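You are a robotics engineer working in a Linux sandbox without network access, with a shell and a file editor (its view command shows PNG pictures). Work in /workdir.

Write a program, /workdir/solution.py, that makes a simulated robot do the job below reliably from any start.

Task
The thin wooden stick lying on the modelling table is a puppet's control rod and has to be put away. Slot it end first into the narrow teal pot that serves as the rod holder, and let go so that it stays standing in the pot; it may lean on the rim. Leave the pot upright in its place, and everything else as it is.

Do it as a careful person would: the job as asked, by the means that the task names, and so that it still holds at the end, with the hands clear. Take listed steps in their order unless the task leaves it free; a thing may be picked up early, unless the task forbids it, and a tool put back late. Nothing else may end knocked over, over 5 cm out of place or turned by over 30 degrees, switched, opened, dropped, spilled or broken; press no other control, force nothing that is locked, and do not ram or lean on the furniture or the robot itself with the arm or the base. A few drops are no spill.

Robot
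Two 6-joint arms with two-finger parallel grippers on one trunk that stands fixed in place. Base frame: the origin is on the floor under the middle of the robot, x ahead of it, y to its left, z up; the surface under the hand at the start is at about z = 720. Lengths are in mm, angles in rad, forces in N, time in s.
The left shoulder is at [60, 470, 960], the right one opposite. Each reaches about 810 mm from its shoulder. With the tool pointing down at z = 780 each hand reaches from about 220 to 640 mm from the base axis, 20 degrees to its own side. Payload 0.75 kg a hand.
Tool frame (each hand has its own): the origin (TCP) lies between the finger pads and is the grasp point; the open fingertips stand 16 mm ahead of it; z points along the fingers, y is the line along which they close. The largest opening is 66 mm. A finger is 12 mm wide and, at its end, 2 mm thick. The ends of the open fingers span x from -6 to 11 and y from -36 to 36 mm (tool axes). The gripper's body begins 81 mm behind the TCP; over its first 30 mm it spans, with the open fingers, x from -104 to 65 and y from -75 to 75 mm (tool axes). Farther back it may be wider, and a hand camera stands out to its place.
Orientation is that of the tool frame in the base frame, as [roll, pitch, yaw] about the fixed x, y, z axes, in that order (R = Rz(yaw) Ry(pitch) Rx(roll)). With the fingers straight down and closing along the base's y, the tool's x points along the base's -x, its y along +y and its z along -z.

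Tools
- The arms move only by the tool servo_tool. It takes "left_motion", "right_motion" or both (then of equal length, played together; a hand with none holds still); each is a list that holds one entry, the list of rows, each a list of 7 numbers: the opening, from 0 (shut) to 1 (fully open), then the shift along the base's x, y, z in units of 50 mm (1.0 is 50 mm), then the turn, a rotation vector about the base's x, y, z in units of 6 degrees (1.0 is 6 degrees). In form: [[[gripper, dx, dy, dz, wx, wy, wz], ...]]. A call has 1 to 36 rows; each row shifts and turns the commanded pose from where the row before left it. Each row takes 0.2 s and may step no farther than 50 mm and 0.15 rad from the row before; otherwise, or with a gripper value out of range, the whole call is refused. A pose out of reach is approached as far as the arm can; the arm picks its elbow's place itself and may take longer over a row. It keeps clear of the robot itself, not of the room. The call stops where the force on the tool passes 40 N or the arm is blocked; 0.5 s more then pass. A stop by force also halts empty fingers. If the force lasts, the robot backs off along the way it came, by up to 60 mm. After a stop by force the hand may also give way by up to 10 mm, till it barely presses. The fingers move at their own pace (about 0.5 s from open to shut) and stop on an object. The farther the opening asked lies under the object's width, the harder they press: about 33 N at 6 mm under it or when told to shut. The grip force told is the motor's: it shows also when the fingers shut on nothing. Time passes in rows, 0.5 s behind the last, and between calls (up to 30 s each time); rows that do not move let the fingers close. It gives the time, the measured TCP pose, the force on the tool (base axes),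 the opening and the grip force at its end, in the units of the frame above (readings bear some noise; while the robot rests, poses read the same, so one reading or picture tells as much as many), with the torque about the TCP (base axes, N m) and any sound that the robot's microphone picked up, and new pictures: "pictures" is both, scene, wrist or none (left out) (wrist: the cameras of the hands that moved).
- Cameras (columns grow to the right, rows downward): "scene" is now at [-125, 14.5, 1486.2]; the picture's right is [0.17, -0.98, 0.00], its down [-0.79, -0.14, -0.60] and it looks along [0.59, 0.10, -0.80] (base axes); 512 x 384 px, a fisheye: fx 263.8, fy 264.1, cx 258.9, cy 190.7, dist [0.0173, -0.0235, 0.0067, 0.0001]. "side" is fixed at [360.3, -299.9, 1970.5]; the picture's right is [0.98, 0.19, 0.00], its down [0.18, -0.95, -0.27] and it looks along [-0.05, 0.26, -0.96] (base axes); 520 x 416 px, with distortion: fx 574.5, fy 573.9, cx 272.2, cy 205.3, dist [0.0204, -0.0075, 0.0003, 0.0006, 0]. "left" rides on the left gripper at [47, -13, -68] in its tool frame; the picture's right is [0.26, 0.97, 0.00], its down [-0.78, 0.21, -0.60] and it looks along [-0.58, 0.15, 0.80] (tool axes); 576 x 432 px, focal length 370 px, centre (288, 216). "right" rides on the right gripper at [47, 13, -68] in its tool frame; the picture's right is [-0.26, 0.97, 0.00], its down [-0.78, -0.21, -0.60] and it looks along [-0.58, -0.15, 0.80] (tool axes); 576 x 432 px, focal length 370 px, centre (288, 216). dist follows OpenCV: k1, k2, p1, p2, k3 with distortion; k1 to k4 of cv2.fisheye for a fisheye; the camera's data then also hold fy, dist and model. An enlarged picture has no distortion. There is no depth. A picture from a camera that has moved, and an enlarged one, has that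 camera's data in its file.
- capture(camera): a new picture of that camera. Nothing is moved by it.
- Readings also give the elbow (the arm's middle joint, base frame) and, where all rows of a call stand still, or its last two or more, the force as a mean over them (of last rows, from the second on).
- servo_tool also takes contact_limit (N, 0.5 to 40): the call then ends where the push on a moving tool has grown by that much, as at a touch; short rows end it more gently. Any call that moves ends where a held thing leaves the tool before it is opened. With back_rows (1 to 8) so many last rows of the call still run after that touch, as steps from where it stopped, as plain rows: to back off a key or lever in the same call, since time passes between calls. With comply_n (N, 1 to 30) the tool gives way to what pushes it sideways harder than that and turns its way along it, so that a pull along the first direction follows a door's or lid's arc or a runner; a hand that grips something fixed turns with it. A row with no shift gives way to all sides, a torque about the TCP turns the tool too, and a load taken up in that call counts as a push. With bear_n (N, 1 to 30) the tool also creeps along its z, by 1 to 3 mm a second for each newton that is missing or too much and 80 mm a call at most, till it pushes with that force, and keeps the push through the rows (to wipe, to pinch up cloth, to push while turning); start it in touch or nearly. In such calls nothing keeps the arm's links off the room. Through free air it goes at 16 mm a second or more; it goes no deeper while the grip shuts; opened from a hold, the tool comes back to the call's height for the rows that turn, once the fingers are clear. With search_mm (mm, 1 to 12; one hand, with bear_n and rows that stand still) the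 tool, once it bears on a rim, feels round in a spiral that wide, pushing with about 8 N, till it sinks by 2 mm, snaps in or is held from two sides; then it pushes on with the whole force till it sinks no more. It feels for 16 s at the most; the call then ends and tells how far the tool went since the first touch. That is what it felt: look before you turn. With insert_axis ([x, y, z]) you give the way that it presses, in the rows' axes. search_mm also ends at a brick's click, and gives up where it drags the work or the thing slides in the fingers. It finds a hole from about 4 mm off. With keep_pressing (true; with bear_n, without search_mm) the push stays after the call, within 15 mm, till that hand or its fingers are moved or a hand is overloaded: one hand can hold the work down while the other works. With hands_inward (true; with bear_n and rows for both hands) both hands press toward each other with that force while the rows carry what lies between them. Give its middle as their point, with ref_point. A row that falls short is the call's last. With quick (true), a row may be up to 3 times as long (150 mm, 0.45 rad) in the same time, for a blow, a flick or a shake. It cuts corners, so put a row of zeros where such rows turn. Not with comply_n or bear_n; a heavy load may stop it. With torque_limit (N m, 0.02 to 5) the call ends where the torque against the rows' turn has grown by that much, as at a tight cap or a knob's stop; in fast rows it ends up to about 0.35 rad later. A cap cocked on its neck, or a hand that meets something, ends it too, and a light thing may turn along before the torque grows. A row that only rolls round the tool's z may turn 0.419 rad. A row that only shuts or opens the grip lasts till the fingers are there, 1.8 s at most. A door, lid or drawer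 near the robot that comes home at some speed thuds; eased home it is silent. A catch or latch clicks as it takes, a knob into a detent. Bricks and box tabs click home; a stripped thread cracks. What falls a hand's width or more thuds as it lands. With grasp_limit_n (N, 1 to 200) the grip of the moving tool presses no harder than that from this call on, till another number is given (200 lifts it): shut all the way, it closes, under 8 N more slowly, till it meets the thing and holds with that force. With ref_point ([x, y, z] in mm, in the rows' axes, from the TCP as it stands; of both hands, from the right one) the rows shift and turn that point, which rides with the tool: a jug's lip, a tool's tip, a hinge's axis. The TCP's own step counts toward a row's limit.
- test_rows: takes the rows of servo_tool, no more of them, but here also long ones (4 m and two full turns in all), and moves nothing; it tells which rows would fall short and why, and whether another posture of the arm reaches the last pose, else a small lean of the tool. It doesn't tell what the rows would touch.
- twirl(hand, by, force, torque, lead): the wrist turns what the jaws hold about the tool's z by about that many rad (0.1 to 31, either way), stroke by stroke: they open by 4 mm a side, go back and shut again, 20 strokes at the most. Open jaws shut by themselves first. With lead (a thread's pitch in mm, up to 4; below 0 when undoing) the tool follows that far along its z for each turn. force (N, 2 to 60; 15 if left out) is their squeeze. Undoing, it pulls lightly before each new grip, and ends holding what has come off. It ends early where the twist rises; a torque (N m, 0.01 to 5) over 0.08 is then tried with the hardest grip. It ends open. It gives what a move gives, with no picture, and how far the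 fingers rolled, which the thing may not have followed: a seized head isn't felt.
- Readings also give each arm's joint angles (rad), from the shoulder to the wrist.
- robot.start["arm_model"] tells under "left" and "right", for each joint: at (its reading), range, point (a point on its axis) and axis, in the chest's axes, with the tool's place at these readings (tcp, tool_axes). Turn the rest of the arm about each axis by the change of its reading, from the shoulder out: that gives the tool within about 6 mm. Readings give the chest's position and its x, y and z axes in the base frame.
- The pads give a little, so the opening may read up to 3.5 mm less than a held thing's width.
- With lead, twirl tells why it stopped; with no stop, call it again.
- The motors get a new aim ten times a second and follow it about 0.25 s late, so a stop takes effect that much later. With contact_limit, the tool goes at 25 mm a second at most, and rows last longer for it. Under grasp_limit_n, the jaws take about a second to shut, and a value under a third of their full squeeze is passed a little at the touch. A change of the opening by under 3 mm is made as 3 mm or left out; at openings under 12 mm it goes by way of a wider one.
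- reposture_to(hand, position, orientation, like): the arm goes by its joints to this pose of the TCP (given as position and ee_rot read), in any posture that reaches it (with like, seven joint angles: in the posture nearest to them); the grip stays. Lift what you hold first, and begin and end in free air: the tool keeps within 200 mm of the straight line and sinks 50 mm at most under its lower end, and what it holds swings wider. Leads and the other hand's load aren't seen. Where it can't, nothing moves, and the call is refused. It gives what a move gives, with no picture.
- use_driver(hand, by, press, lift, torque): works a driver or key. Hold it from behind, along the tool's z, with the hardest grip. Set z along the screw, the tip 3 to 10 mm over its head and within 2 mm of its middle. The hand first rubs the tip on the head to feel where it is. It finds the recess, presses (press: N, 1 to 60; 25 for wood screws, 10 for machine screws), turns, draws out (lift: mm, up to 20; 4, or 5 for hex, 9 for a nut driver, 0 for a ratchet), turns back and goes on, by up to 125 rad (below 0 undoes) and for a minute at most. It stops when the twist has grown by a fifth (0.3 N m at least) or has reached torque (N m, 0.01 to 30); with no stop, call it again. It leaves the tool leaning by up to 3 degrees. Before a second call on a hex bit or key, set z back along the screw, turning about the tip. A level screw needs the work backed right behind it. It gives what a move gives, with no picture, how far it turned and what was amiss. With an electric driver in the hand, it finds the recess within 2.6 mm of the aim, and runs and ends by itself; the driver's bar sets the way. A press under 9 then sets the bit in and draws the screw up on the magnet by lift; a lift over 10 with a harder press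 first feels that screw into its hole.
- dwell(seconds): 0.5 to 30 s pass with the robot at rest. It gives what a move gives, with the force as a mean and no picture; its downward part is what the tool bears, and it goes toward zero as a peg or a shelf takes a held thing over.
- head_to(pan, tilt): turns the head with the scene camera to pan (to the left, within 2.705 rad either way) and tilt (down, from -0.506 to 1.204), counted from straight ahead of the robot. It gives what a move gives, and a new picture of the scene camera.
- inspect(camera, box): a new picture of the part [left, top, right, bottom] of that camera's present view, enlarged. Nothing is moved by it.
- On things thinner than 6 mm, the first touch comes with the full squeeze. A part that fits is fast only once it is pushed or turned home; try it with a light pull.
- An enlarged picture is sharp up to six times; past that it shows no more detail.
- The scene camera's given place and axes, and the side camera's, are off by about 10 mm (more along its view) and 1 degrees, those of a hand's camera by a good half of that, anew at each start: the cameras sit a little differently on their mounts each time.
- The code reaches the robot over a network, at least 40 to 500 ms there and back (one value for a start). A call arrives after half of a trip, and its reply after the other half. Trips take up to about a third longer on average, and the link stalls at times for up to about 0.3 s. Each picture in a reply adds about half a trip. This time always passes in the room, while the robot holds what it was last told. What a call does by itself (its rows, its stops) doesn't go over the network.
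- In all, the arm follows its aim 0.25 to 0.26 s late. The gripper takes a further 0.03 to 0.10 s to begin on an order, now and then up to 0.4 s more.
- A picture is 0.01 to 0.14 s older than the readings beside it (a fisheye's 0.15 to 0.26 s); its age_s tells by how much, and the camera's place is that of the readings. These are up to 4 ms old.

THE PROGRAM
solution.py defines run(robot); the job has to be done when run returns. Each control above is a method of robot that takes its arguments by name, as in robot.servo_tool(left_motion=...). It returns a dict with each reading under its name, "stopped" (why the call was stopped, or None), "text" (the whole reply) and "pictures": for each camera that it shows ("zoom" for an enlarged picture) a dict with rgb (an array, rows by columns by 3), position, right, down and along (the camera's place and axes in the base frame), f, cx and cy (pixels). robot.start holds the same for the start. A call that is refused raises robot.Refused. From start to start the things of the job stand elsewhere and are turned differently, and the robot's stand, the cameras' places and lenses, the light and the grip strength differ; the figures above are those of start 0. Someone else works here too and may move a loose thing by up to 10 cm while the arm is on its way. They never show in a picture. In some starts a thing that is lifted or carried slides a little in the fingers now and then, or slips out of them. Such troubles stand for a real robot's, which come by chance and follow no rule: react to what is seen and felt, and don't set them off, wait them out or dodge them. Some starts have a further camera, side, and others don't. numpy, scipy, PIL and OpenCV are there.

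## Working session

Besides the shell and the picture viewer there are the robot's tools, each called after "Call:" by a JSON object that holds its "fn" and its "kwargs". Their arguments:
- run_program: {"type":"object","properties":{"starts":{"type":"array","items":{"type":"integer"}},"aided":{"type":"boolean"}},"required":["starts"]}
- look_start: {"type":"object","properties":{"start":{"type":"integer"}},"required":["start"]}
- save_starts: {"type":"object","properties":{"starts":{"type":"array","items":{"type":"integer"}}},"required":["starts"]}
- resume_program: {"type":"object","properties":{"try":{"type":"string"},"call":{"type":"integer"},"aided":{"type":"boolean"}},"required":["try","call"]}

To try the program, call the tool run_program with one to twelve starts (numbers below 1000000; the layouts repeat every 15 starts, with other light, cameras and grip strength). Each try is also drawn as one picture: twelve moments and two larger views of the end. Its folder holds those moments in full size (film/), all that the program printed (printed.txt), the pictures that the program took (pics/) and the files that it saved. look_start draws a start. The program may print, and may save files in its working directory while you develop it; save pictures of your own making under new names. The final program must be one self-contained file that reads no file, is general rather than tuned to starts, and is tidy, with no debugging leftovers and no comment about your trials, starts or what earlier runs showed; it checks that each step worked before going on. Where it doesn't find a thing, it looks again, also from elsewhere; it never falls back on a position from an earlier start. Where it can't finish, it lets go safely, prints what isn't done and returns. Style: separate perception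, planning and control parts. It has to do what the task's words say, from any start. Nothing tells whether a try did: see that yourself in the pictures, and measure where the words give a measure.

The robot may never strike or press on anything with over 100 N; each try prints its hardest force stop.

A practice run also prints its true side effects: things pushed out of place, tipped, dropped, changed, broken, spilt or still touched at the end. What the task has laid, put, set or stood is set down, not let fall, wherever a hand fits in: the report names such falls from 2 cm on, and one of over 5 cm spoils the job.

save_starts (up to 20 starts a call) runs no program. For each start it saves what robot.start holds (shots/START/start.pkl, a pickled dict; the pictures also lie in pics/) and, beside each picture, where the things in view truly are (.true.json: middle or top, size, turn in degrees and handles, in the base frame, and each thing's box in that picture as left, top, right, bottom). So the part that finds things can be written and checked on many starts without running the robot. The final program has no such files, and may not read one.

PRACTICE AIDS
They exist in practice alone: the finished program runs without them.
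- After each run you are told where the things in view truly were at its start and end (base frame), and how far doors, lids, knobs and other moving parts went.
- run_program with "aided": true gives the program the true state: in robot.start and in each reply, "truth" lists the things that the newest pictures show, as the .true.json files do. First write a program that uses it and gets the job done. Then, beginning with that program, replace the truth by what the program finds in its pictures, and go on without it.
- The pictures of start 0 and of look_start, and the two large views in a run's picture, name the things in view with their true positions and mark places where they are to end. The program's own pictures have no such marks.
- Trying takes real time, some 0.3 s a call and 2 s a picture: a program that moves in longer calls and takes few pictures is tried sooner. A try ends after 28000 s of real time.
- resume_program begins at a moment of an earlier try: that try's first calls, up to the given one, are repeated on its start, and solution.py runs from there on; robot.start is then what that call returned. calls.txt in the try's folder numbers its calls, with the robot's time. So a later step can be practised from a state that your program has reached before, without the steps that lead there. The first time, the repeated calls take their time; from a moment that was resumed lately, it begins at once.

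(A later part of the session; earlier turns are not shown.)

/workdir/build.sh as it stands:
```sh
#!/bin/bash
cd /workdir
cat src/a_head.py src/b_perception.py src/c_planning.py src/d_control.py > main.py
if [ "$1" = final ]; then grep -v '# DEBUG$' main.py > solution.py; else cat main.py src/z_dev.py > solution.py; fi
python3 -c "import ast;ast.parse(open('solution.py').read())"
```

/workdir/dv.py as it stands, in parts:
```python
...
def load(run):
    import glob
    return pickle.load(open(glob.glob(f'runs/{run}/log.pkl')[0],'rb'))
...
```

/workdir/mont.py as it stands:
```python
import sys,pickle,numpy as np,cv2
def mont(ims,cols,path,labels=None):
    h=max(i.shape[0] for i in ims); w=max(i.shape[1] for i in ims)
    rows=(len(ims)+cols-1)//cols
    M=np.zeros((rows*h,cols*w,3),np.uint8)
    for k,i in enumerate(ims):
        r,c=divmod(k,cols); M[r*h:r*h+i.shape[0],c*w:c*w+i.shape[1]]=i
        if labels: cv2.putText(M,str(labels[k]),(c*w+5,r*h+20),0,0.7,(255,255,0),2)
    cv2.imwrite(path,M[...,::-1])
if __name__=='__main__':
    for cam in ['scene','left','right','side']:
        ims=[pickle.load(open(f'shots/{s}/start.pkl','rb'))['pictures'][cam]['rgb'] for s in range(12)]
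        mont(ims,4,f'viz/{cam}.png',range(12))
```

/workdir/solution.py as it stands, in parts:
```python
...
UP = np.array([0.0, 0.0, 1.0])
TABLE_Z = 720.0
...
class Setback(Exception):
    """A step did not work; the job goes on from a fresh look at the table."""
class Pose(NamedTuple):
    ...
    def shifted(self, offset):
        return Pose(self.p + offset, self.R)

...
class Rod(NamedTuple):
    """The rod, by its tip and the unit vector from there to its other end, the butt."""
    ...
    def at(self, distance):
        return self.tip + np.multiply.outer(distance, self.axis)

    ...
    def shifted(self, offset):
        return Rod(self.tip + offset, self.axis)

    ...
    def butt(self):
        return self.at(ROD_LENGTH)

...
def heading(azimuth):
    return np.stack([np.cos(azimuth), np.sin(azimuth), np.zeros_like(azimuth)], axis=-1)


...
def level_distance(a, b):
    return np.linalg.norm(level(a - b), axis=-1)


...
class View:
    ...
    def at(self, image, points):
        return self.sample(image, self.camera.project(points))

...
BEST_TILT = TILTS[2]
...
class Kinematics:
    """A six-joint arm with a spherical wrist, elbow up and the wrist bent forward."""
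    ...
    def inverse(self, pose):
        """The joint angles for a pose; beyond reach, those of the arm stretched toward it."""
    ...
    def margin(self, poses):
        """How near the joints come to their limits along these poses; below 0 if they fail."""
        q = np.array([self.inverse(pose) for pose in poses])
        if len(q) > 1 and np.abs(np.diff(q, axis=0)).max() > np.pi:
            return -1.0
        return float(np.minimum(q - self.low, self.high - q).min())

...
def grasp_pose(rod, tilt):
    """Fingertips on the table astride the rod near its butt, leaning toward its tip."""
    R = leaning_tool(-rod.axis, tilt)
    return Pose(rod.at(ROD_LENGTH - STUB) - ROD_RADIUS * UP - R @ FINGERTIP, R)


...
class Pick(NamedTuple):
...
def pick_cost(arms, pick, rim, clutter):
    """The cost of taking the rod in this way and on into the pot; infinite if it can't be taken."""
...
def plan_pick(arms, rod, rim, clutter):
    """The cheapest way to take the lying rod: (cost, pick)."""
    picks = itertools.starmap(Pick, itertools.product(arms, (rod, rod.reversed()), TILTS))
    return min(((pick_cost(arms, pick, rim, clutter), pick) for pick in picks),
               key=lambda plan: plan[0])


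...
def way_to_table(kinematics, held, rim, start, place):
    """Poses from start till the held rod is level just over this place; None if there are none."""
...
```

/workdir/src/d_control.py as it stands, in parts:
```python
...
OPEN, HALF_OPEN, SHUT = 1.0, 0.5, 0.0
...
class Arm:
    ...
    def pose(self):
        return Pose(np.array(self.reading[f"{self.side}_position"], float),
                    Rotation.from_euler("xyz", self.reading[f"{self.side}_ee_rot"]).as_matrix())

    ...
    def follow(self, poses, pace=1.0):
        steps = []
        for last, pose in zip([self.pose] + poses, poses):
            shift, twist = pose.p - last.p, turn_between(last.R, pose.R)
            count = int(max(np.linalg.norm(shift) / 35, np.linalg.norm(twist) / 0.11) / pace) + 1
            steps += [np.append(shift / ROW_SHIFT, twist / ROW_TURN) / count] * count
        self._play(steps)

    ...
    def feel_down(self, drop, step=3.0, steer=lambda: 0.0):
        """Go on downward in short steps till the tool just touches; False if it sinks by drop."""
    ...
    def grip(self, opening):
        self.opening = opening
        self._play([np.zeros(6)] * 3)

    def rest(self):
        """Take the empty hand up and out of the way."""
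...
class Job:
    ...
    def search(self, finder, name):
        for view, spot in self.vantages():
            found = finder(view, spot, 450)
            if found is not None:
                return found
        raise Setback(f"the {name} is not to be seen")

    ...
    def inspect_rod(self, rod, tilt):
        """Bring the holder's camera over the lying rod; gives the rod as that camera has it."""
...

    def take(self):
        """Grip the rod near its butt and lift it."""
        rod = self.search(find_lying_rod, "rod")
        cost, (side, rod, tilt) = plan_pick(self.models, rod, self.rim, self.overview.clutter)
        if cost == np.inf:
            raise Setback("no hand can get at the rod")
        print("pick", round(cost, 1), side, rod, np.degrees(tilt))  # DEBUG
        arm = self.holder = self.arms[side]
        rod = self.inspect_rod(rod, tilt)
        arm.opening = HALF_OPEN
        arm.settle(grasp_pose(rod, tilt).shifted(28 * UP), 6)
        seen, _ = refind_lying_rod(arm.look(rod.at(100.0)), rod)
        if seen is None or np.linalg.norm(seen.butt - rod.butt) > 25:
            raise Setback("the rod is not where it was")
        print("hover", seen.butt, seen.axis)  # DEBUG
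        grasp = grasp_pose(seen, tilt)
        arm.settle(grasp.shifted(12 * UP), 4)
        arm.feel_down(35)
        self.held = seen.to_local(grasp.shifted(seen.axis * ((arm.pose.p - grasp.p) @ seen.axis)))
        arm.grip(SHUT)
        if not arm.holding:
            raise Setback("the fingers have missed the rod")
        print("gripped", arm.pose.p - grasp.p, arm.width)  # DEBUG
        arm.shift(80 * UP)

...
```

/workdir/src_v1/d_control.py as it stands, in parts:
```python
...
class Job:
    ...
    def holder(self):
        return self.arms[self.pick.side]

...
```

View /workdir/runs/006_start19/film.png

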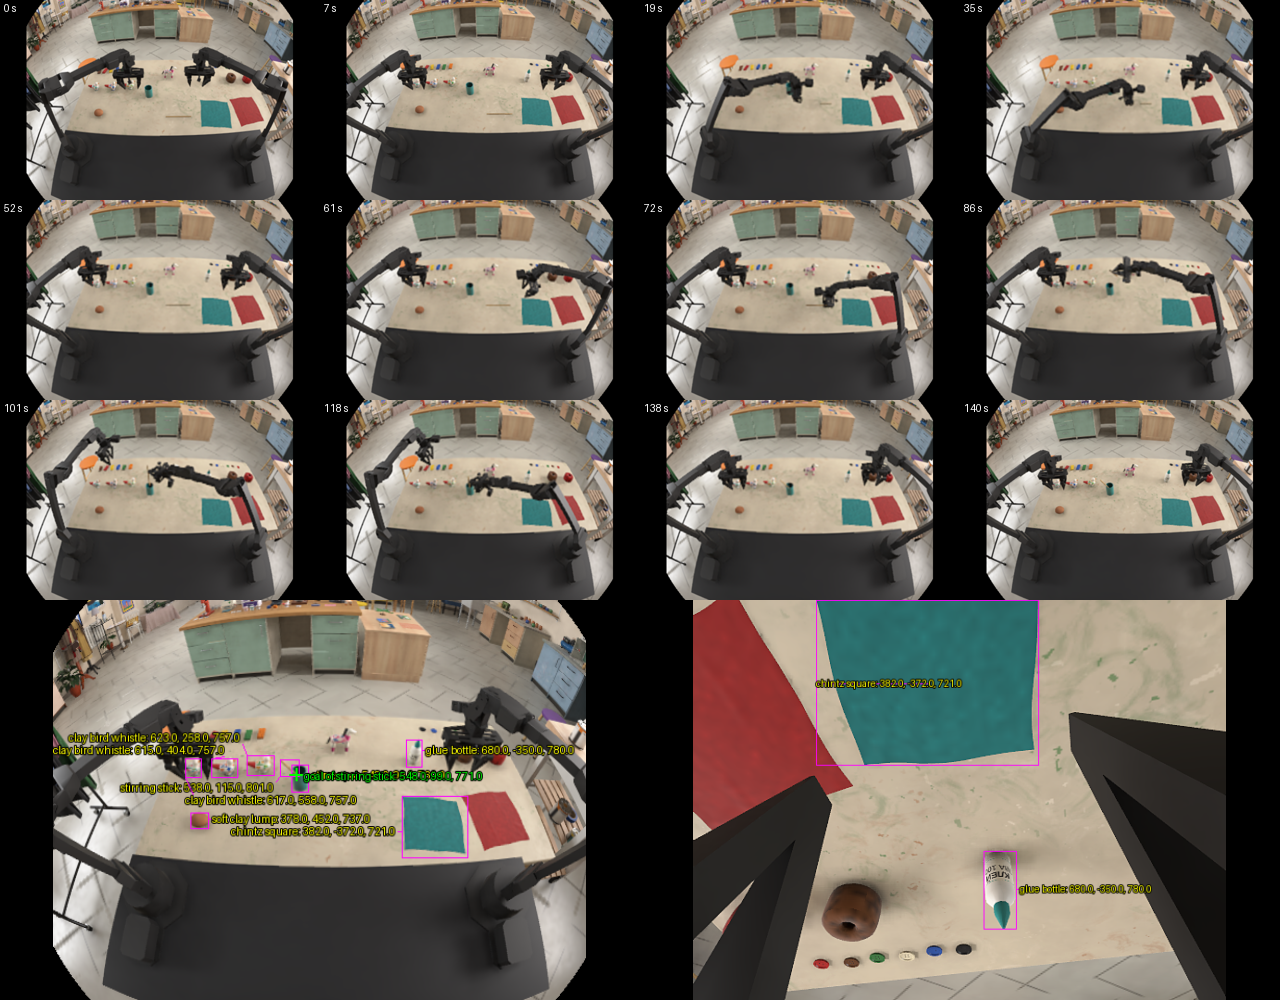

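```bash
cd /workdir && sed -n 1,36p runs/006_start19/trace.txt | cut -c1-170; grep -h -E '^(pick|inspect)' runs/006_start{8,20,21,22,23,24}/trace.txt | sed 's/array//g' | cut -c1-130
```

```text
   #1 l n10 d[-53. 172.  34.] -> [332.7, 335.2, 1019.9] F[13.4, -7.4, 5.4] w65.9 
   #2 r n10 d[ -72. -151.   35.] -> [333.3, -334.4, 1020.6] F[13.2, 7.6, 5.1] w65.9 
   #3 head_to  | stick [360.0, -105.0, 724.0] yaw 0.0 tilt 90 z [720.0, 728.0] pot [548.0, 99.0]
   #4 inspect scene | stick [360.0, -105.0, 724.0] yaw 0.0 tilt 90 z [720.0, 728.0] pot [548.0, 99.0]
   #5 inspect scene | stick [360.0, -105.0, 724.0] yaw 0.0 tilt 90 z [720.0, 728.0] pot [548.0, 99.0]
pick 2.7 left Rod(tip=array([ 349.33, -204.89,  724.  ]), axis=array([0.01, 1.  , 0.  ])) 17.0
   #6 l n21 d[  18. -330. -127.] -> [346.8, 13.7, 895.0] F[-11.9, 16.6, 0.5] w65.9 
   #7 l n6 d[   4.   -9. -102.] -> [352.8, 0.9, 797.5] F[4.2, -3.1, 4.7] w65.9 
   #8 capture left | stick [409.0, -108.0, 724.0] yaw 180.0 tilt 90 z [719.0, 729.0] pot [548.0, 99.0]
inspect True [390.79 -15.03 724.  ] [0.02 1.   0.  ] 44.940438065255606
   #9 l n3 d[39. 24. -5.] -> [386.0, 26.7, 787.1] F[-14.2, 15.6, 3.1] w65.9 
   #10 capture left | stick [446.0, -111.0, 724.0] yaw 180.0 tilt 90 z [718.0, 729.0] pot [548.0, 99.0]
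inspect True [443.71 -16.79 724.  ] [0.03 1.   0.  ] 52.9502159727434
   #11 l n4 d[59. -3.  6.] -> [444.1, 23.3, 791.4] F[-15.8, 15.6, 3.9] w65.9 
   #12 capture left | stick [446.0, -111.0, 724.0] yaw 180.0 tilt 90 z [718.0, 729.0] pot [548.0, 99.0]
inspect True [445.22 -18.41 724.  ] [0.02 1.   0.  ] 2.209646043649728
   #13 l n6 d[  0. -87. -26.] -> [447.5, -45.9, 769.7] F[-23.0, 27.4, 4.3] w33.1 
   #14 l n2 d[ -3. -17.  -4.] -> [445.7, -47.3, 769.0] F[-24.0, 28.1, 3.7] w33.1 
   #15 l n1 d[ -1. -16.  -3.] -> [445.4, -49.6, 769.0] F[8.7, -9.6, 3.5] w33.1 
   #16 l n1 d[ -1. -14.  -3.] -> [445.1, -49.7, 768.7] F[4.8, -5.2, 2.5] w33.1 
   #17 capture left | stick [446.0, -111.0, 724.0] yaw 180.0 tilt 90 z [718.0, 729.0] pot [548.0, 99.0]
hover [447.19 -18.45 724.  ] [0.02 1.   0.  ]
   #18 l n2 d[  1. -14. -19.] -> [444.0, -50.1, 765.9] F[9.7, -10.2, 2.1] w33.1 
   #19 l n2 d[  2. -13. -16.] -> [443.6, -49.9, 763.8] F[2.7, -3.0, 2.1] w33.1 
   #20 l n2 d[  3. -14. -14.] -> [443.4, -50.0, 763.6] F[-3.0, 4.6, 4.1] w33.1 
   #21 l n2 d[  3. -13. -14.] -> [442.8, -51.1, 763.4] F[-18.9, 22.6, 3.7] w33.1 
   #22 l n1 d[ 0.  0. -3.] -> [443.0, -51.5, 763.0] F[4.3, -5.4, 4.4] w33.1 
   #23 l n1 d[ 0.  0. -3.] -> [442.5, -51.1, 759.3] F[-8.2, 9.7, 5.2] w33.1 
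   #24 l n1 d[ 0.  0. -3.] -> [442.7, -51.5, 757.6] F[0.1, -0.3, 3.6] w33.1 
   #25 l n1 d[ 0.  0. -3.] -> [441.2, -49.7, 749.1] F[10.8, -12.2, 0.5] w33.1 
   #26 l n1 d[ 0.  0. -3.] -> [441.4, -50.0, 747.6] F[7.6, -8.5, 2.1] w33.1 
   #27 l n1 d[ 0.  0. -3.] -> [440.8, -49.2, 745.0] F[4.8, -6.8, 2.6] w33.1 
   #28 l n1 d[ 0.  0. -3.] -> [440.6, -49.1, 744.7] F[4.3, -5.9, 2.6] w33.1 
   #29 l n1 d[ 0.  0. -3.] -> [439.8, -48.3, 740.0] F[10.8, -13.0, 1.8] w33.1 
   #30 l n1 d[ 0.  0. -3.] -> [439.5, -48.2, 736.9] F[20.7, -22.7, 3.2] w33.5 
   #31 l n1 d[ 0.  0. -3.] -> [439.7, -48.2, 736.9] F[18.8, -20.9, 6.1] w33.5 
pick 1.9 left Rod(tip=([ 370.71, -177.41,  724.  ]), axis=([-0.01,  1.  , -0.  ])) 17.0
inspect True [360.21  -6.82 724.  ] [0.06 1.   0.  ] 7.97869405989152
pick 0.9 right Rod(tip=([332.07, -10.15, 724.  ]), axis=([-0., -1., -0.])) 17.0
inspect True [ 354.17 -199.58  724.  ] [-0.01 -1.    0.  ] 29.53961129212307
pick 0.6 right Rod(tip=([369.03,  57.41, 724.  ]), axis=([-0.08, -1.  , -0.  ])) 17.0
inspect True [ 378.22 -134.83  724.  ] [-0.08 -1.    0.  ] 31.609910138851166
pick 0.6 right Rod(tip=([364.58,  27.55, 724.  ]), axis=([ 0.01, -1.  , -0.  ])) 17.0
inspect True [ 356.19 -147.45  724.  ] [ 0.04 -1.    0.  ] 10.537321359994412
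pick 0.8 left Rod(tip=([390.49, -85.8 , 724.  ]), axis=([-0.01,  1.  , -0.  ])) 17.0
inspect True [383.33  94.72 724.  ] [0.05 1.   0.  ] 11.650213746584225
pick 0.9 right Rod(tip=([381.01, -51.82, 724.  ]), axis=([ 0., -1., -0.])) 17.0
inspect True [ 360.98 -240.5   724.  ] [-0.08 -1.    0.  ] 27.9717237068127
pick 1.5 left Rod(tip=([ 367.21, -164.22,  724.  ]), axis=([-0.,  1.,  0.])) 17.0
inspect True [358.75  -5.   724.  ] [0.09 1.   0.  ] 13.605650487214206
pick 2.5 right Rod(tip=([447.74, -30.43, 724.  ]), axis=([ 0.01, -1.  , -0.  ])) 17.0
inspect True [ 435.56 -228.9   724.  ] [-0.01 -1.    0.  ] 31.475684160282743
pick 5.5 right Rod(tip=([415.91, -75.68, 724.  ]), axis=([ 0.01, -1.  ,  0.  ])) 17.0
inspect True [ 411.64 -234.92  724.  ] [-0.08 -1.    0.  ] 12.169447315108874
pick 3.4 left Rod(tip=([ 362.31, -190.7 ,  724.  ]), axis=([-0.02,  1.  , -0.  ])) 17.0
inspect False [357.73 -20.84 724.  ] [-0.06  1.    0.  ] 1.9238091853991721
inspect True [358.79 -14.06 724.  ] [-0.06  1.    0.  ] 23.346949656431054
```

```bash
cd /workdir && python3 - <<'EOF'
def between(path, a, b, new):
    s=open(path).read()
    i=s.index(a); j=s.index(b,i) if b else len(s)
    open(path,'w').write(s[:i]+new+s[j:])
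D='src/d_control.py'
between(D,'    def take(self):','        arm.opening = HALF_OPEN','''    def approach_rod(self):
        """Find the rod and bring a hand over it; gives the pick, as that hand has the rod."""
        rod = self.search(find_lying_rod, "rod")
        for _ in range(3):
            cost, pick = plan_pick(self.models, rod, self.rim, self.overview.clutter)
            if cost == np.inf:
                break
            print("pick", round(cost, 1), pick.side, pick.rod.tip.round(), pick.rod.axis, np.degrees(pick.tilt))  # DEBUG
            self.holder = self.arms[pick.side]
            rod = self.inspect_rod(pick.rod, pick.tilt)
            pick = pick._replace(rod=rod)
            if pick_cost(self.models, pick, self.rim, self.overview.clutter) < cost + 4:
                return pick
            print("REPLAN")  # DEBUG
            self.holder.rest()
        raise Setback("no hand can get at the rod")

    def take(self):
        """Grip the rod near its butt and lift it."""
        _, rod, tilt = self.approach_rod()
        arm = self.holder
''')
EOF
cat > src/z_scramble.py <<'EOF'


# ---- practice only: first set the rod down somewhere else ----
_stand = Job.stand
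def _scramble(self):
    if getattr(self, '_done', False):
        return _stand(self)
    self._done = True
    arm = self.holder
    rng = np.random.default_rng(int(abs(arm.pose.p).sum() * 1000))
    for _ in range(300):
        a = heading(rng.uniform(0, 6.283)); c = np.array([rng.uniform(290, 560), rng.uniform(-260, 180), 724.])
        place = Rod(c - 85 * a, a)
        if level_distance(place.at(np.linspace(0, 170, 30)), self.rim).min() < 55 or min(place.tip[0], place.butt[0]) < 270: continue
        poses = way_to_table(arm.kinematics, self.held, self.rim, arm.pose, place)
        if poses and arm.kinematics.margin([poses[-1].shifted(-30 * UP)]) > 0.1: break
    print("SCRAMBLE", c.round()[:2], round(np.degrees(np.arctan2(a[1], a[0])) % 180))
    arm.follow(poses, 0.7); arm.feel_down(arm.pose.p[2] - TABLE_Z + 10); arm.grip(HALF_OPEN)
    raise Setback("(practice)")
Job.stand = _scramble
EOF
./build.sh && cat src/z_scramble.py >> solution.py
python3 - <<'EOF'
from dv import *
start,log=load('006_start19');arms={s:Kinematics(start,s) for s in('left','right')}
for x in (350,390,410,430,447):
    rod=Rod(np.array([x,-188,724.]),np.array([0,1.,0]));g=grasp_pose(rod,BEST_TILT)
    print(x,pick_cost(arms,Pick('left',rod,BEST_TILT),np.array([540,95,800.]),lambda p:0),arms['left'].inverse(g))
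EOF
```

```text
350 1.8962540676680888 [ 1.02  1.03  1.    0.2   0.86 -0.66]
390 3.1368398208542265 [ 0.96  1.13  0.8   0.2   0.98 -0.7 ]
410 inf [ 0.94  1.2   0.65  0.2   1.06 -0.71]
430 inf [ 0.91  1.32  0.41  0.2   1.18 -0.71]
447 inf [ 0.89  1.43  0.2   0.19  1.29 -0.72]
```

Call:
{"fn": "run_program", "kwargs": {"starts": [26,27,28,29,30,31,32,33,34,35], "aided": true}}

```text
start 26: the program ran to its end; ended at 145 s after 107 calls; force stops 0; side effects: none; picture: runs/007_start26/film.png
truly, at the start (base frame, mm): stirring stick middle [360.0, -155.0, 724.0], turned 0.0 degrees; stirrer pot middle [596.0, -59.0, 760.0], turned -125.0 degrees; clay bird whistle middle [623.0, 208.0, 757.0], turned -76.0 degrees; chintz square middle [382.0, -422.0, 721.0], its own corners [[282.0, -299.0, 721.0], [257.0, -515.0, 721.0], [476.0, -541.0, 722.0], [500.0, -324.0, 721.0]], 100% lying open; soft clay lump middle [378.0, 402.0, 737.0]
truly, at the end (base frame, mm): stirring stick middle [598.0, -56.0, 809.0], turned 175.0 degrees; stirrer pot middle [596.0, -59.0, 760.0], turned -125.0 degrees; soft clay lump middle [378.0, 402.0, 737.0]; chintz square middle [382.0, -422.0, 721.0], its own corners [[282.0, -299.0, 721.0], [257.0, -515.0, 721.0], [476.0, -541.0, 722.0], [500.0, -324.0, 721.0]], 100% lying open; clay bird whistle middle [615.0, 354.0, 757.0], turned -79.0 degrees; clay bird whistle middle [623.0, 208.0, 757.0], turned -76.0 degrees; clay bird whistle middle [617.0, 508.0, 757.0], turned -81.0 degrees; glue bottle middle [680.0, -400.0, 780.0], turned -90.0 degrees
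SCRAMBLE [ 359. -152.] 100
Setback: (practice).
Done: the rod stands in the pot.

start 27: the program ran to its end; ended at 193 s after 115 calls; force stops 0; side effects: none; picture: runs/007_start27/film.png
truly, at the start (base frame, mm): stirring stick middle [410.0, -105.0, 724.0], turned 0.0 degrees; stirrer pot middle [490.0, 90.0, 760.0], turned 23.0 degrees; clay bird whistle middle [673.0, 258.0, 757.0], turned -76.0 degrees; soft clay lump middle [428.0, 452.0, 737.0]
truly, at the end (base frame, mm): stirring stick middle [509.0, 88.0, 801.0], turned -131.0 degrees; stirrer pot middle [490.0, 90.0, 760.0], turned 23.0 degrees; chintz square middle [432.0, -372.0, 721.0], its own corners [[332.0, -249.0, 721.0], [307.0, -465.0, 721.0], [526.0, -491.0, 722.0], [550.0, -274.0, 721.0]], 100% lying open; soft clay lump middle [428.0, 452.0, 737.0]; clay bird whistle middle [665.0, 404.0, 757.0], turned -79.0 degrees; clay bird whistle middle [673.0, 258.0, 757.0], turned -76.0 degrees
SCRAMBLE [374. -74.] 145
Setback: (practice).
Setback: the rod is not where it was.
Done: the rod stands in the pot.

start 28: the program ran to its end; ended at 161 s after 107 calls; force stops 0; side effects: none; picture: runs/007_start28/film.png
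truly, at the start (base frame, mm): stirring stick middle [410.0, -155.0, 724.0], turned 0.0 degrees; stirrer pot middle [571.0, 71.0, 760.0], turned 24.0 degrees
truly, at the end (base frame, mm): stirring stick middle [578.0, 53.0, 801.0], turned -175.0 degrees; stirrer pot middle [571.0, 71.0, 760.0], turned 24.0 degrees; soft clay lump middle [428.0, 402.0, 737.0]; chintz square middle [432.0, -422.0, 721.0], its own corners [[332.0, -299.0, 721.0], [307.0, -515.0, 721.0], [526.0, -541.0, 722.0], [550.0, -324.0, 721.0]], 100% lying open; clay bird whistle middle [665.0, 354.0, 757.0], turned -79.0 degrees
SCRAMBLE [352.  71.] 87
Setback: (practice).
Done: the rod stands in the pot.

start 29: the program ran to its end; ended at 127 s after 108 calls; force stops 0; side effects: none; picture: runs/007_start29/film.png
truly, at the start (base frame, mm): stirring stick middle [360.0, -55.0, 724.0], turned 0.0 degrees; stirrer pot middle [554.0, 175.0, 760.0], turned 94.0 degrees; chintz square middle [382.0, -322.0, 721.0], its own corners [[282.0, -199.0, 721.0], [257.0, -415.0, 721.0], [476.0, -441.0, 722.0], [500.0, -224.0, 721.0]], 100% lying open
truly, at the end (base frame, mm): stirring stick middle [569.0, 162.0, 801.0], turned -175.0 degrees; stirrer pot middle [554.0, 175.0, 760.0], turned 94.0 degrees; chintz square middle [382.0, -322.0, 721.0], its own corners [[282.0, -199.0, 721.0], [257.0, -415.0, 721.0], [476.0, -441.0, 722.0], [500.0, -224.0, 721.0]], 100% lying open; soft clay lump middle [378.0, 502.0, 737.0]; clay bird whistle middle [623.0, 308.0, 757.0], turned -76.0 degrees; clay bird whistle middle [615.0, 454.0, 757.0], turned -79.0 degrees; felt square middle [402.0, -602.0, 720.0], its own corners [[263.0, -495.0, 721.0], [292.0, -732.0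, 721.0], [532.0, -705.0, 721.0], [503.0, -468.0, 721.0]], 100% lying open; glue bottle middle [680.0, -300.0, 780.0], turned -90.0 degrees
SCRAMBLE [360.   1.] 169
Setback: (practice).
Done: the rod stands in the pot.

start 30: the program ran to its end; ended at 156 s after 116 calls; force stops 0; side effects: none; picture: runs/007_start30/film.png
truly, at the start (base frame, mm): stirring stick middle [360.0, -105.0, 724.0], turned 0.0 degrees; stirrer pot middle [471.0, 123.0, 760.0], turned 99.0 degrees; chintz square middle [382.0, -372.0, 721.0], its own corners [[282.0, -249.0, 721.0], [257.0, -465.0, 721.0], [476.0, -491.0, 722.0], [500.0, -274.0, 721.0]], 100% lying open; glue bottle middle [680.0, -350.0, 780.0], turned -90.0 degrees; puppet pony middle [750.0, -63.0, 775.0], turned -90.0 degrees
truly, at the end (base frame, mm): stirring stick middle [472.0, 124.0, 809.0], turned 58.0 degrees; stirrer pot middle [471.0, 123.0, 760.0], turned 99.0 degrees; chintz square middle [382.0, -372.0, 721.0], its own corners [[282.0, -249.0, 721.0], [257.0, -465.0, 721.0], [476.0, -491.0, 722.0], [500.0, -274.0, 721.0]], 100% lying open; soft clay lump middle [378.0, 452.0, 737.0]; clay bird whistle middle [615.0, 404.0, 757.0], turned -79.0 degrees; clay bird whistle middle [623.0, 258.0, 757.0], turned -76.0 degrees; glue bottle middle [680.0, -350.0, 780.0], turned -90.0 degrees; felt square middle [402.0, -652.0, 720.0], its own corners [[263.0, -545.0, 721.0], [292.0, -782.0, 721.0], [532.0, -755.0, 721.0], [503.0, -518.0, 721.0]], 100% lying open; clay bird whistle middle [617.0, 558.0, 757.0], turned -81.0 degrees
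SCRAMBLE [354.   5.] 26
Setback: (practice).
Done: the rod stands in the pot.

start 31: the program ran to its end; ended at 145 s after 116 calls; force stops 0; side effects: none; picture: runs/007_start31/film.png
truly, at the start (base frame, mm): stirring stick middle [360.0, -105.0, 724.0], turned 0.0 degrees; stirrer pot middle [642.0, 66.0, 760.0], turned 7.0 degrees; chintz square middle [382.0, -372.0, 721.0], its own corners [[282.0, -249.0, 721.0], [257.0, -465.0, 721.0], [476.0, -491.0, 722.0], [500.0, -274.0, 721.0]], 100% lying open; clay bird whistle middle [623.0, 258.0, 757.0], turned -76.0 degrees; soft clay lump middle [378.0, 452.0, 737.0]; glue bottle middle [680.0, -350.0, 780.0], turned -90.0 degrees
truly, at the end (base frame, mm): stirring stick middle [634.0, 84.0, 801.0], turned 33.0 degrees; stirrer pot middle [642.0, 66.0, 760.0], turned 7.0 degrees; chintz square middle [382.0, -372.0, 721.0], its own corners [[282.0, -249.0, 721.0], [257.0, -465.0, 721.0], [476.0, -491.0, 722.0], [500.0, -274.0, 721.0]], 100% lying open; soft clay lump middle [378.0, 452.0, 737.0]; clay bird whistle middle [615.0, 404.0, 757.0], turned -79.0 degrees; clay bird whistle middle [623.0, 258.0, 757.0], turned -76.0 degrees; glue bottle middle [680.0, -350.0, 780.0], turned -90.0 degrees; felt square middle [402.0, -652.0, 720.0], its own corners [[263.0, -545.0, 721.0], [292.0, -782.0, 721.0], [532.0, -755.0, 721.0], [503.0, -518.0, 721.0]], 100% lying open
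SCRAMBLE [337. 105.] 47
Setback: (practice).
Done: the rod stands in the pot.

start 32: the program ran to its end; ended at 340 s after 196 calls; force stops 0; side effects: none; picture: runs/007_start32/film.png
truly, at the start (base frame, mm): stirring stick middle [360.0, -105.0, 724.0], turned 0.0 degrees; stirrer pot middle [547.0, -102.0, 760.0], turned 100.0 degrees; chintz square middle [382.0, -372.0, 721.0], its own corners [[282.0, -249.0, 721.0], [257.0, -465.0, 721.0], [476.0, -491.0, 722.0], [500.0, -274.0, 721.0]], 100% lying open; glue bottle middle [680.0, -350.0, 780.0], turned -90.0 degrees; felt square middle [402.0, -652.0, 720.0], its own corners [[263.0, -545.0, 721.0], [292.0, -782.0, 721.0], [532.0, -755.0, 721.0], [503.0, -518.0, 721.0]], 100% lying open; clay bird whistle middle [623.0, 258.0, 757.0], turned -76.0 degrees
truly, at the end (base frame, mm): stirring stick middle [541.0, -100.0, 809.0], turned -96.0 degrees; stirrer pot middle [547.0, -102.0, 760.0], turned 100.0 degrees; soft clay lump middle [378.0, 452.0, 737.0]; chintz square middle [382.0, -372.0, 721.0], its own corners [[282.0, -249.0, 721.0], [257.0, -465.0, 721.0], [476.0, -491.0, 722.0], [500.0, -274.0, 721.0]], 100% lying open; clay bird whistle middle [615.0, 404.0, 757.0], turned -79.0 degrees; clay bird whistle middle [623.0, 258.0, 757.0], turned -76.0 degrees; glue bottle middle [680.0, -350.0, 780.0], turned -90.0 degrees; felt square middle [402.0, -652.0, 720.0], its own corners [[263.0, -545.0, 721.0], [292.0, -782.0, 721.0], [532.0, -755.0, 721.0], [503.0, -518.0, 721.0]], 100% lying open; clay bird whistle middle [617.0, 558.0, 757.0], turned -81.0 degrees
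Setback: the fingers have missed the rod.
Setback: the rod has slipped out of the fingers.
Setback: the rod has slipped out of the fingers.
SCRAMBLE [ 504. -216.] 120
Setback: (practice).
Setback: the rod has slipped out of the fingers.
Done: the rod stands in the pot.

start 33: the program ran to its end; ended at 176 s after 116 calls; force stops 0; side effects: none; picture: runs/007_start33/film.png
truly, at the start (base frame, mm): stirring stick middle [360.0, -155.0, 724.0], turned 0.0 degrees; stirrer pot middle [552.0, -101.0, 760.0], turned 96.0 degrees
truly, at the end (base frame, mm): stirring stick middle [562.0, -84.0, 801.0], turned 64.0 degrees; stirrer pot middle [552.0, -101.0, 760.0], turned 96.0 degrees; soft clay lump middle [378.0, 402.0, 737.0]; chintz square middle [382.0, -422.0, 721.0], its own corners [[282.0, -299.0, 721.0], [257.0, -515.0, 721.0], [476.0, -541.0, 722.0], [500.0, -324.0, 721.0]], 100% lying open; clay bird whistle middle [615.0, 354.0, 757.0], turned -79.0 degrees; clay bird whistle middle [623.0, 208.0, 757.0], turned -76.0 degrees; clay bird whistle middle [617.0, 508.0, 757.0], turned -81.0 degrees; glue bottle middle [680.0, -400.0, 780.0], turned -90.0 degrees
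Setback: the rod is not where it was.
SCRAMBLE [424.  20.] 89
Setback: (practice).
Done: the rod stands in the pot.

start 34: the program ran to its end; ended at 162 s after 125 calls; force stops 0; side effects: none; picture: runs/007_start34/film.png
truly, at the start (base frame, mm): stirring stick middle [360.0, -105.0, 724.0], turned 0.0 degrees; stirrer pot middle [548.0, 99.0, 760.0], turned -152.0 degrees; chintz square middle [382.0, -372.0, 721.0], its own corners [[282.0, -249.0, 721.0], [257.0, -465.0, 721.0], [476.0, -491.0, 722.0], [500.0, -274.0, 721.0]], 100% lying open; clay bird whistle middle [623.0, 258.0, 757.0], turned -76.0 degrees; soft clay lump middle [378.0, 452.0, 737.0]
truly, at the end (base frame, mm): stirring stick middle [568.0, 95.0, 801.0], turned -134.0 degrees; stirrer pot middle [548.0, 99.0, 760.0], turned -152.0 degrees; chintz square middle [382.0, -372.0, 721.0], its own corners [[282.0, -249.0, 721.0], [257.0, -465.0, 721.0], [476.0, -491.0, 722.0], [500.0, -274.0, 721.0]], 100% lying open; soft clay lump middle [378.0, 452.0, 737.0]; clay bird whistle middle [615.0, 404.0, 757.0], turned -79.0 degrees; clay bird whistle middle [623.0, 258.0, 757.0], turned -76.0 degrees; glue bottle middle [680.0, -350.0, 780.0], turned -90.0 degrees; felt square middle [402.0, -652.0, 720.0], its own corners [[263.0, -545.0, 721.0], [292.0, -782.0, 721.0], [532.0, -755.0, 721.0], [503.0, -518.0, 721.0]], 100% lying open; clay bird whistle middle [617.0, 558.0, 757.0], turned -81.0 degrees
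SCRAMBLE [443.  59.] 83
Setback: (practice).
Setback: the rod is not where it was.
Done: the rod stands in the pot.

start 35: the program ran to its end; ended at 133 s after 108 calls; force stops 0; side effects: none; picture: runs/007_start35/film.png
truly, at the start (base frame, mm): stirring stick middle [360.0, -105.0, 724.0], turned 0.0 degrees; stirrer pot middle [557.0, -66.0, 760.0], turned 26.0 degrees; chintz square middle [382.0, -372.0, 721.0], its own corners [[282.0, -249.0, 721.0], [257.0, -465.0, 721.0], [476.0, -491.0, 722.0], [500.0, -274.0, 721.0]], 100% lying open; glue bottle middle [680.0, -350.0, 780.0], turned -90.0 degrees; clay bird whistle middle [623.0, 258.0, 757.0], turned -76.0 degrees; felt square middle [402.0, -652.0, 720.0], its own corners [[263.0, -545.0, 721.0], [292.0, -782.0, 721.0], [532.0, -755.0, 721.0], [503.0, -518.0, 721.0]], 100% lying open; yarn cake middle [721.0, -600.0, 750.0], turned -103.0 degrees
truly, at the end (base frame, mm): stirring stick middle [538.0, -60.0, 801.0], turned 127.0 degrees; stirrer pot middle [557.0, -66.0, 760.0], turned 26.0 degrees; soft clay lump middle [378.0, 452.0, 737.0]; chintz square middle [382.0, -372.0, 721.0], its own corners [[282.0, -249.0, 721.0], [257.0, -465.0, 721.0], [476.0, -491.0, 722.0], [500.0, -274.0, 721.0]], 100% lying open; clay bird whistle middle [615.0, 404.0, 757.0], turned -79.0 degrees; clay bird whistle middle [623.0, 258.0, 757.0], turned -76.0 degrees; clay bird whistle middle [617.0, 558.0, 757.0], turned -81.0 degrees; glue bottle middle [680.0, -350.0, 780.0], turned -90.0 degrees
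SCRAMBLE [476.  42.] 60
Setback: (practice).
Done: the rod stands in the pot.
```

```bash
cd /workdir && grep -v -E 'head_to|inspect scene' runs/007_start32/trace.txt | sed 's/array//g;s/stopped in row.*/SLIP/;s/ pot \[.*//' | cut -c1-130 | head -118
```

```text
   #1 l n18 d[-18. 274.  -0.] -> [330.2, 338.0, 1023.7] F[12.4, -5.6, 4.4] w65.9 
   #2 r n9 d[-121.   39.  -15.] -> [329.7, -339.1, 1019.1] F[12.0, 5.7, 4.7] w65.9 
pick 0.7 right [374. -25. 724.] [ 0. -1. -0.] 17.0
   #6 r n30 d[  45.  104. -126.] -> [376.9, -236.2, 901.4] F[3.7, 0.4, 6.3] w65.9 
   #7 r n7 d[  -2.    1. -109.] -> [375.4, -236.0, 792.9] F[4.8, 2.0, 5.9] w65.9 
   #8 capture right | stick [360.0, -105.0, 724.0] yaw 0.0 tilt 90 z [720.0, 728.0]
inspect True [ 360.11 -190.2   724.  ] [-0.02 -1.    0.  ] 15.364007502180575
   #9 r n6 d[-14.  91. -27.] -> [353.8, -149.0, 761.6] F[-10.0, -9.1, 5.0] w33.0 
   #10 r n1 d[7. 4. 4.] -> [360.3, -143.4, 764.8] F[-6.8, -5.6, 4.6] w33.0 
   #11 capture right | stick [404.0, -22.0, 724.0] yaw -7.0 tilt 90 z [718.0, 729.0]
hover [ 381.24 -193.19  724.  ] [-0.14 -0.99  0.  ]
   #12 r n3 d[ 27.  -5. -15.] -> [386.9, -149.0, 749.6] F[-9.3, -7.1, 6.1] w33.0 
   #13 r n1 d[ 0.  0. -3.] -> [388.0, -149.5, 746.0] F[-10.2, -7.9, 5.5] w33.0 
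   #14 r n1 d[ 0.  0. -3.] -> [388.2, -149.2, 742.9] F[-8.1, -6.3, 5.6] w33.0 
   #15 r n1 d[ 0.  0. -3.] -> [388.8, -148.7, 741.1] F[-5.2, -3.4, 5.2] w33.0 
   #16 r n1 d[ 0.  0. -3.] -> [388.7, -148.8, 738.3] F[-4.5, -2.4, 6.2] w33.0 
   #17 r n1 d[ 0.  0. -3.] -> [389.2, -148.5, 737.4] F[-0.7, -2.4, 9.6] w33.3 
   #18 r n1 d[ 0.  0. -3.] -> [389.6, -148.5, 737.3] F[-9.0, -9.5, 16.7] w33.9 
   #19 r n1 d[0. 0. 8.] -> [389.3, -148.7, 737.3] F[-3.8, -4.4, 5.5] w33.3 
   #20 r n3 d[0. 0. 0.] -> [389.3, -148.2, 737.3] F[-0.8, -0.6, 3.4] w0.0 
Setback: the fingers have missed the rod.
   #21 r n7 d[  0.   0. 223.] -> [389.5, -148.3, 942.6] F[-0.6, -2.0, -8.4] w0.0 
   #22 r n23 d[ -59. -190.   77.] -> [337.6, -332.5, 1035.5] F[11.9, 6.7, 2.5] w65.9 
pick 0.7 right [428.  61. 724.] [-0.12 -0.99  0.  ] 17.0
   #26 r n25 d[  66.  185. -143.] -> [396.5, -153.9, 895.9] F[-11.2, -10.2, 0.4] w65.9 
   #27 r n6 d[   7.    7. -103.] -> [407.8, -144.9, 794.2] F[2.1, 0.2, 5.0] w65.9 
   #28 capture right | stick [404.0, -22.0, 724.0] yaw -7.0 tilt 90 z [718.0, 729.0]
inspect True [ 394.2  -107.58  724.  ] [-0.14 -0.99  0.  ] 14.245118285531557
   #29 r n5 d[ -7.  82. -29.] -> [397.6, -67.3, 764.2] F[-11.5, -13.2, 3.5] w33.0 
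   #30 capture right | stick [404.0, -22.0, 724.0] yaw -7.0 tilt 90 z [718.0, 729.0]
hover [ 392.87 -107.4   724.  ] [-0.14 -0.99  0.  ]
   #31 r n1 d[  1.   4. -15.] -> [398.0, -63.9, 750.2] F[-11.0, -11.5, 6.3] w33.0 
   #32 r n1 d[ 0.  0. -3.] -> [397.3, -62.7, 747.0] F[-8.9, -12.4, 4.9] w33.0 
   #33 r n1 d[ 0.  0. -3.] -> [398.1, -62.5, 744.7] F[-6.2, -7.6, 6.2] w33.0 
   #34 r n1 d[ 0.  0. -3.] -> [397.7, -62.8, 740.6] F[-8.6, -8.4, 5.7] w33.0 
   #35 r n1 d[ 0.  0. -3.] -> [397.5, -62.9, 737.3] F[-9.6, -11.4, 5.4] w33.0 
   #36 r n1 d[ 0.  0. -3.] -> [397.8, -62.5, 737.2] F[-10.7, -12.8, 10.7] w33.3 
   #37 r n1 d[ 0.  0. -3.] -> [398.4, -62.2, 737.2] F[-12.7, -14.2, 14.9] w33.6 
   #38 r n1 d[0. 0. 9.] -> [398.2, -62.2, 737.3] F[-8.1, -7.9, 1.8] w33.0 
   #39 r n3 d[0. 0. 0.] -> [398.3, -62.1, 737.3] F[-4.0, -4.0, 2.5] w6.4 
gripped [-0.77  0.75 -0.34] 6.4
   #40 r n6 d[ 0.  0. 80.] -> [395.0, -65.7, 798.3] F[-2.4, -2.7, -0.7] w0.0 SLIP
Setback: the rod has slipped out of the fingers.
   #41 r n5 d[  0.   0. 162.] -> [394.7, -63.7, 941.0] F[-2.0, -2.1, -7.9] w0.0 
   #42 r n20 d[ -65. -275.   79.] -> [336.5, -333.8, 1043.4] F[11.6, 6.9, 3.7] w65.9 
pick 0.7 right [427.  50. 724.] [-0.11 -0.99  0.  ] 17.0
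   #46 r n26 d[  67.  175. -151.] -> [396.6, -164.9, 894.2] F[-11.0, -8.9, 0.4] w65.9 
   #47 r n6 d[   7.    6. -102.] -> [407.6, -157.7, 798.0] F[3.4, 1.8, 5.4] w65.9 
   #48 capture right | stick [402.0, -33.0, 724.0] yaw -6.0 tilt 90 z [718.0, 729.0]
inspect True [ 392.72 -118.97  724.  ] [-0.14 -0.99  0.  ] 15.257897164559985
   #49 r n6 d[ -9.  83. -32.] -> [395.2, -78.8, 761.1] F[-11.5, -11.7, 4.1] w33.0 
   #50 r n1 d[4. 4. 5.] -> [399.3, -73.7, 764.9] F[-11.1, -13.2, 4.7] w33.0 
   #51 capture right | stick [402.0, -33.0, 724.0] yaw -6.0 tilt 90 z [718.0, 729.0]
hover [ 391.32 -118.78  724.  ] [-0.14 -0.99  0.  ]
   #52 r n1 d[ -2.  -1. -15.] -> [398.8, -73.7, 751.4] F[-1.8, -1.8, 4.7] w33.0 
   #53 r n1 d[ 0.  0. -3.] -> [398.9, -73.3, 748.7] F[-4.8, -6.5, 5.5] w33.0 
   #54 r n1 d[ 0.  0. -3.] -> [397.6, -74.0, 743.7] F[-8.3, -9.5, 5.7] w33.0 
   #55 r n1 d[ 0.  0. -3.] -> [397.1, -73.6, 740.5] F[-8.7, -9.7, 5.0] w33.0 
   #56 r n1 d[ 0.  0. -3.] -> [397.2, -73.5, 737.3] F[-8.3, -8.5, 6.0] w33.0 
   #57 r n1 d[ 0.  0. -3.] -> [397.6, -73.2, 737.2] F[-12.1, -14.7, 11.2] w33.3 
   #58 r n1 d[ 0.  0. -3.] -> [397.9, -73.0, 737.2] F[-13.4, -14.2, 14.7] w33.6 
   #59 r n1 d[0. 0. 9.] -> [397.7, -73.0, 737.2] F[-8.0, -9.2, 3.8] w33.0 
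   #60 r n3 d[0. 0. 0.] -> [396.9, -72.7, 737.5] F[-9.9, -8.9, 2.6] w6.4 
gripped [-0.5   1.52 -0.14] 6.4
   #61 r n6 d[ 0.  0. 80.] -> [393.4, -75.9, 797.4] F[-3.1, -1.9, 0.1] w0.0 SLIP
Setback: the rod has slipped out of the fingers.
   #62 r n5 d[  0.   0. 163.] -> [393.7, -72.8, 945.1] F[-1.1, -1.6, -8.3] w0.0 
   #63 r n20 d[ -64. -266.   75.] -> [332.2, -334.0, 1036.9] F[10.5, 7.0, 2.8] w65.9 
pick 0.6 right [412.  43. 724.] [-0.13 -0.99  0.  ] 17.0
   #67 r n25 d[  53.  168. -144.] -> [382.6, -175.3, 897.1] F[-10.6, -8.5, 0.7] w65.9 
   #68 r n6 d[   3.   10. -104.] -> [386.8, -159.3, 797.6] F[4.0, 2.0, 5.3] w65.9 
   #69 capture right | stick [386.0, -40.0, 724.0] yaw -7.0 tilt 90 z [718.0, 729.0]
inspect True [ 375.24 -125.6   724.  ] [-0.15 -0.99  0.  ] 14.941488141470453
   #70 r n5 d[ -5.  78. -32.] -> [379.0, -87.3, 760.7] F[-10.0, -12.3, 4.2] w33.0 
   #71 r n1 d[3. 6. 5.] -> [382.7, -80.7, 765.4] F[-12.3, -12.7, 4.1] w33.0 
   #72 capture right | stick [386.0, -40.0, 724.0] yaw -7.0 tilt 90 z [718.0, 729.0]
hover [ 373.97 -125.4   724.  ] [-0.15 -0.99  0.  ]
   #73 r n1 d[ -2.  -0. -16.] -> [383.6, -77.5, 754.0] F[4.0, 2.9, 5.4] w33.0 
   #74 r n1 d[-3. -3. -4.] -> [381.3, -80.1, 747.7] F[4.5, 3.6, 5.2] w33.0 
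   #75 r n1 d[ 0.  0. -3.] -> [380.3, -81.2, 743.8] F[-0.4, 0.2, 5.4] w33.0 
   #76 r n1 d[ 0.  0. -3.] -> [380.0, -81.5, 740.5] F[0.1, 0.2, 5.2] w33.0 
   #77 r n1 d[ 0.  0. -3.] -> [379.8, -81.5, 738.1] F[0.6, 0.2, 5.6] w33.0 
   #78 r n1 d[ 0.  0. -3.] -> [379.7, -81.7, 737.3] F[-7.9, -9.5, 13.2] w33.3 
   #79 r n1 d[ 0.  0. -3.] -> [379.9, -81.6, 737.3] F[-3.0, -6.4, 15.7] w33.6 
   #80 r n1 d[0. 0. 8.] -> [379.8, -81.8, 737.3] F[1.3, -1.0, 5.6] w33.3 
   #81 r n3 d[0. 0. 0.] -> [379.1, -81.4, 737.1] F[2.6, 0.8, 3.2] w6.4 
gripped [-1.73 -0.44 -0.54] 6.4
   #82 r n6 d[ 0.  0. 80.] -> [373.8, -86.8, 798.1] F[0.7, 1.3, -8.7] w6.4 
SCRAMBLE [ 504. -216.] 120
   #83 r n36 d[ 80. -63.  89.] -> [458.6, -144.6, 903.9] F[-17.4, -15.8, -1.9] w6.4 
   #84 r n18 d[  30.  -30. -119.] -> [489.3, -173.6, 789.8] F[4.3, 5.4, 5.0] w6.4 
   #85 r n1 d[ 0.  0. -3.] -> [489.4, -173.7, 786.2] F[3.0, 2.7, 5.5] w6.4 
   #86 r n1 d[ 0.  0. -3.] -> [489.0, -174.2, 782.3] F[-2.1, -1.2, 4.7] w6.4 
   #87 r n1 d[ 0.  0. -3.] -> [489.1, -174.3, 778.7] F[-1.9, -0.5, 4.6] w6.4 
   #88 r n1 d[ 0.  0. -3.] -> [489.0, -174.8, 775.7] F[-3.9, -2.2, 4.7] w6.4 
   #89 r n1 d[ 0.  0. -3.] -> [489.0, -174.9, 772.6] F[-6.0, -4.2, 4.2] w6.4 
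   #90 r n1 d[ 0.  0. -3.] -> [489.1, -174.8, 769.8] F[-5.0, -3.4, 3.8] w6.4 
   #91 r n1 d[ 0.  0. -3.] -> [489.1, -174.9, 766.4] F[-4.6, -3.8, 4.1] w6.4 
   #92 r n1 d[ 0.  0. -3.] -> [489.7, -174.3, 764.1] F[1.8, 2.9, 4.8] w6.4 
   #93 r n1 d[ 0.  0. -3.] -> [488.9, -175.2, 759.8] F[-6.2, -5.2, 4.7] w6.4 
   #94 r n1 d[ 0.  0. -3.] -> [488.8, -175.3, 757.1] F[-6.7, -5.6, 5.0] w6.4 
   #95 r n1 d[ 0.  0. -3.] -> [488.7, -175.4, 754.1] F[-6.3, -5.7, 4.6] w6.4 
   #96 r n1 d[ 0.  0. -3.] -> [489.5, -174.5, 752.2] F[1.2, -0.3, 4.6] w6.4 
   #97 r n1 d[ 0.  0. -3.] -> [489.6, -174.7, 749.3] F[3.5, 3.5, 4.8] w6.4 
   #98 r n1 d[ 0.  0. -3.] -> [489.1, -175.2, 745.8] F[0.0, 0.0, 4.7] w6.4 
   #99 r n1 d[ 0.  0. -3.] -> [487.9, -175.9, 740.9] F[-8.6, -7.8, 4.6] w6.4 
   #100 r n1 d[ 0.  0. -3.] -> [487.7, -176.0, 738.4] F[-8.7, -6.9, 6.3] w6.4 
   #101 r n1 d[ 0.  0. -3.] -> [488.6, -175.4, 737.9] F[-3.6, -4.9, 7.6] w6.4 
   #102 r n1 d[ 0.  0. -3.] -> [489.0, -175.3, 737.9] F[-9.2, -8.3, 10.7] w6.4 
   #103 r n1 d[0. 0. 8.] -> [488.9, -175.4, 738.0] F[-5.0, -5.4, 2.1] w6.4 
   #104 r n3 d[0. 0. 0.] -> [487.5, -176.2, 738.6] F[-0.7, -0.9, 2.8] w32.6 
Setback: (practice).
   #105 r n7 d[  0.   0. 221.] -> [489.6, -173.7, 937.3] F[-2.0, -1.6, -7.9] w33.3 
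   #106 r n23 d[-159. -165.   83.] -> [335.8, -335.2, 1043.6] F[12.5, 6.5, 6.3] w65.9 
pick 2.0 right [ 485. -147.  724.] [ 0.52 -0.85  0.  ] 17.0
   #110 r n36 d[ 238.   18. -119.] -> [566.3, -319.8, 924.1] F[-27.8, -4.3, -5.0] w65.9 
   #111 r n5 d[ 21.  -8. -32.] -> [587.6, -329.0, 891.6] F[-22.0, -2.8, -0.1] w65.9 
   #112 r n6 d[  7.   4. -99.] -> [596.6, -325.9, 797.4] F[6.9, 0.9, 4.8] w65.9 
```

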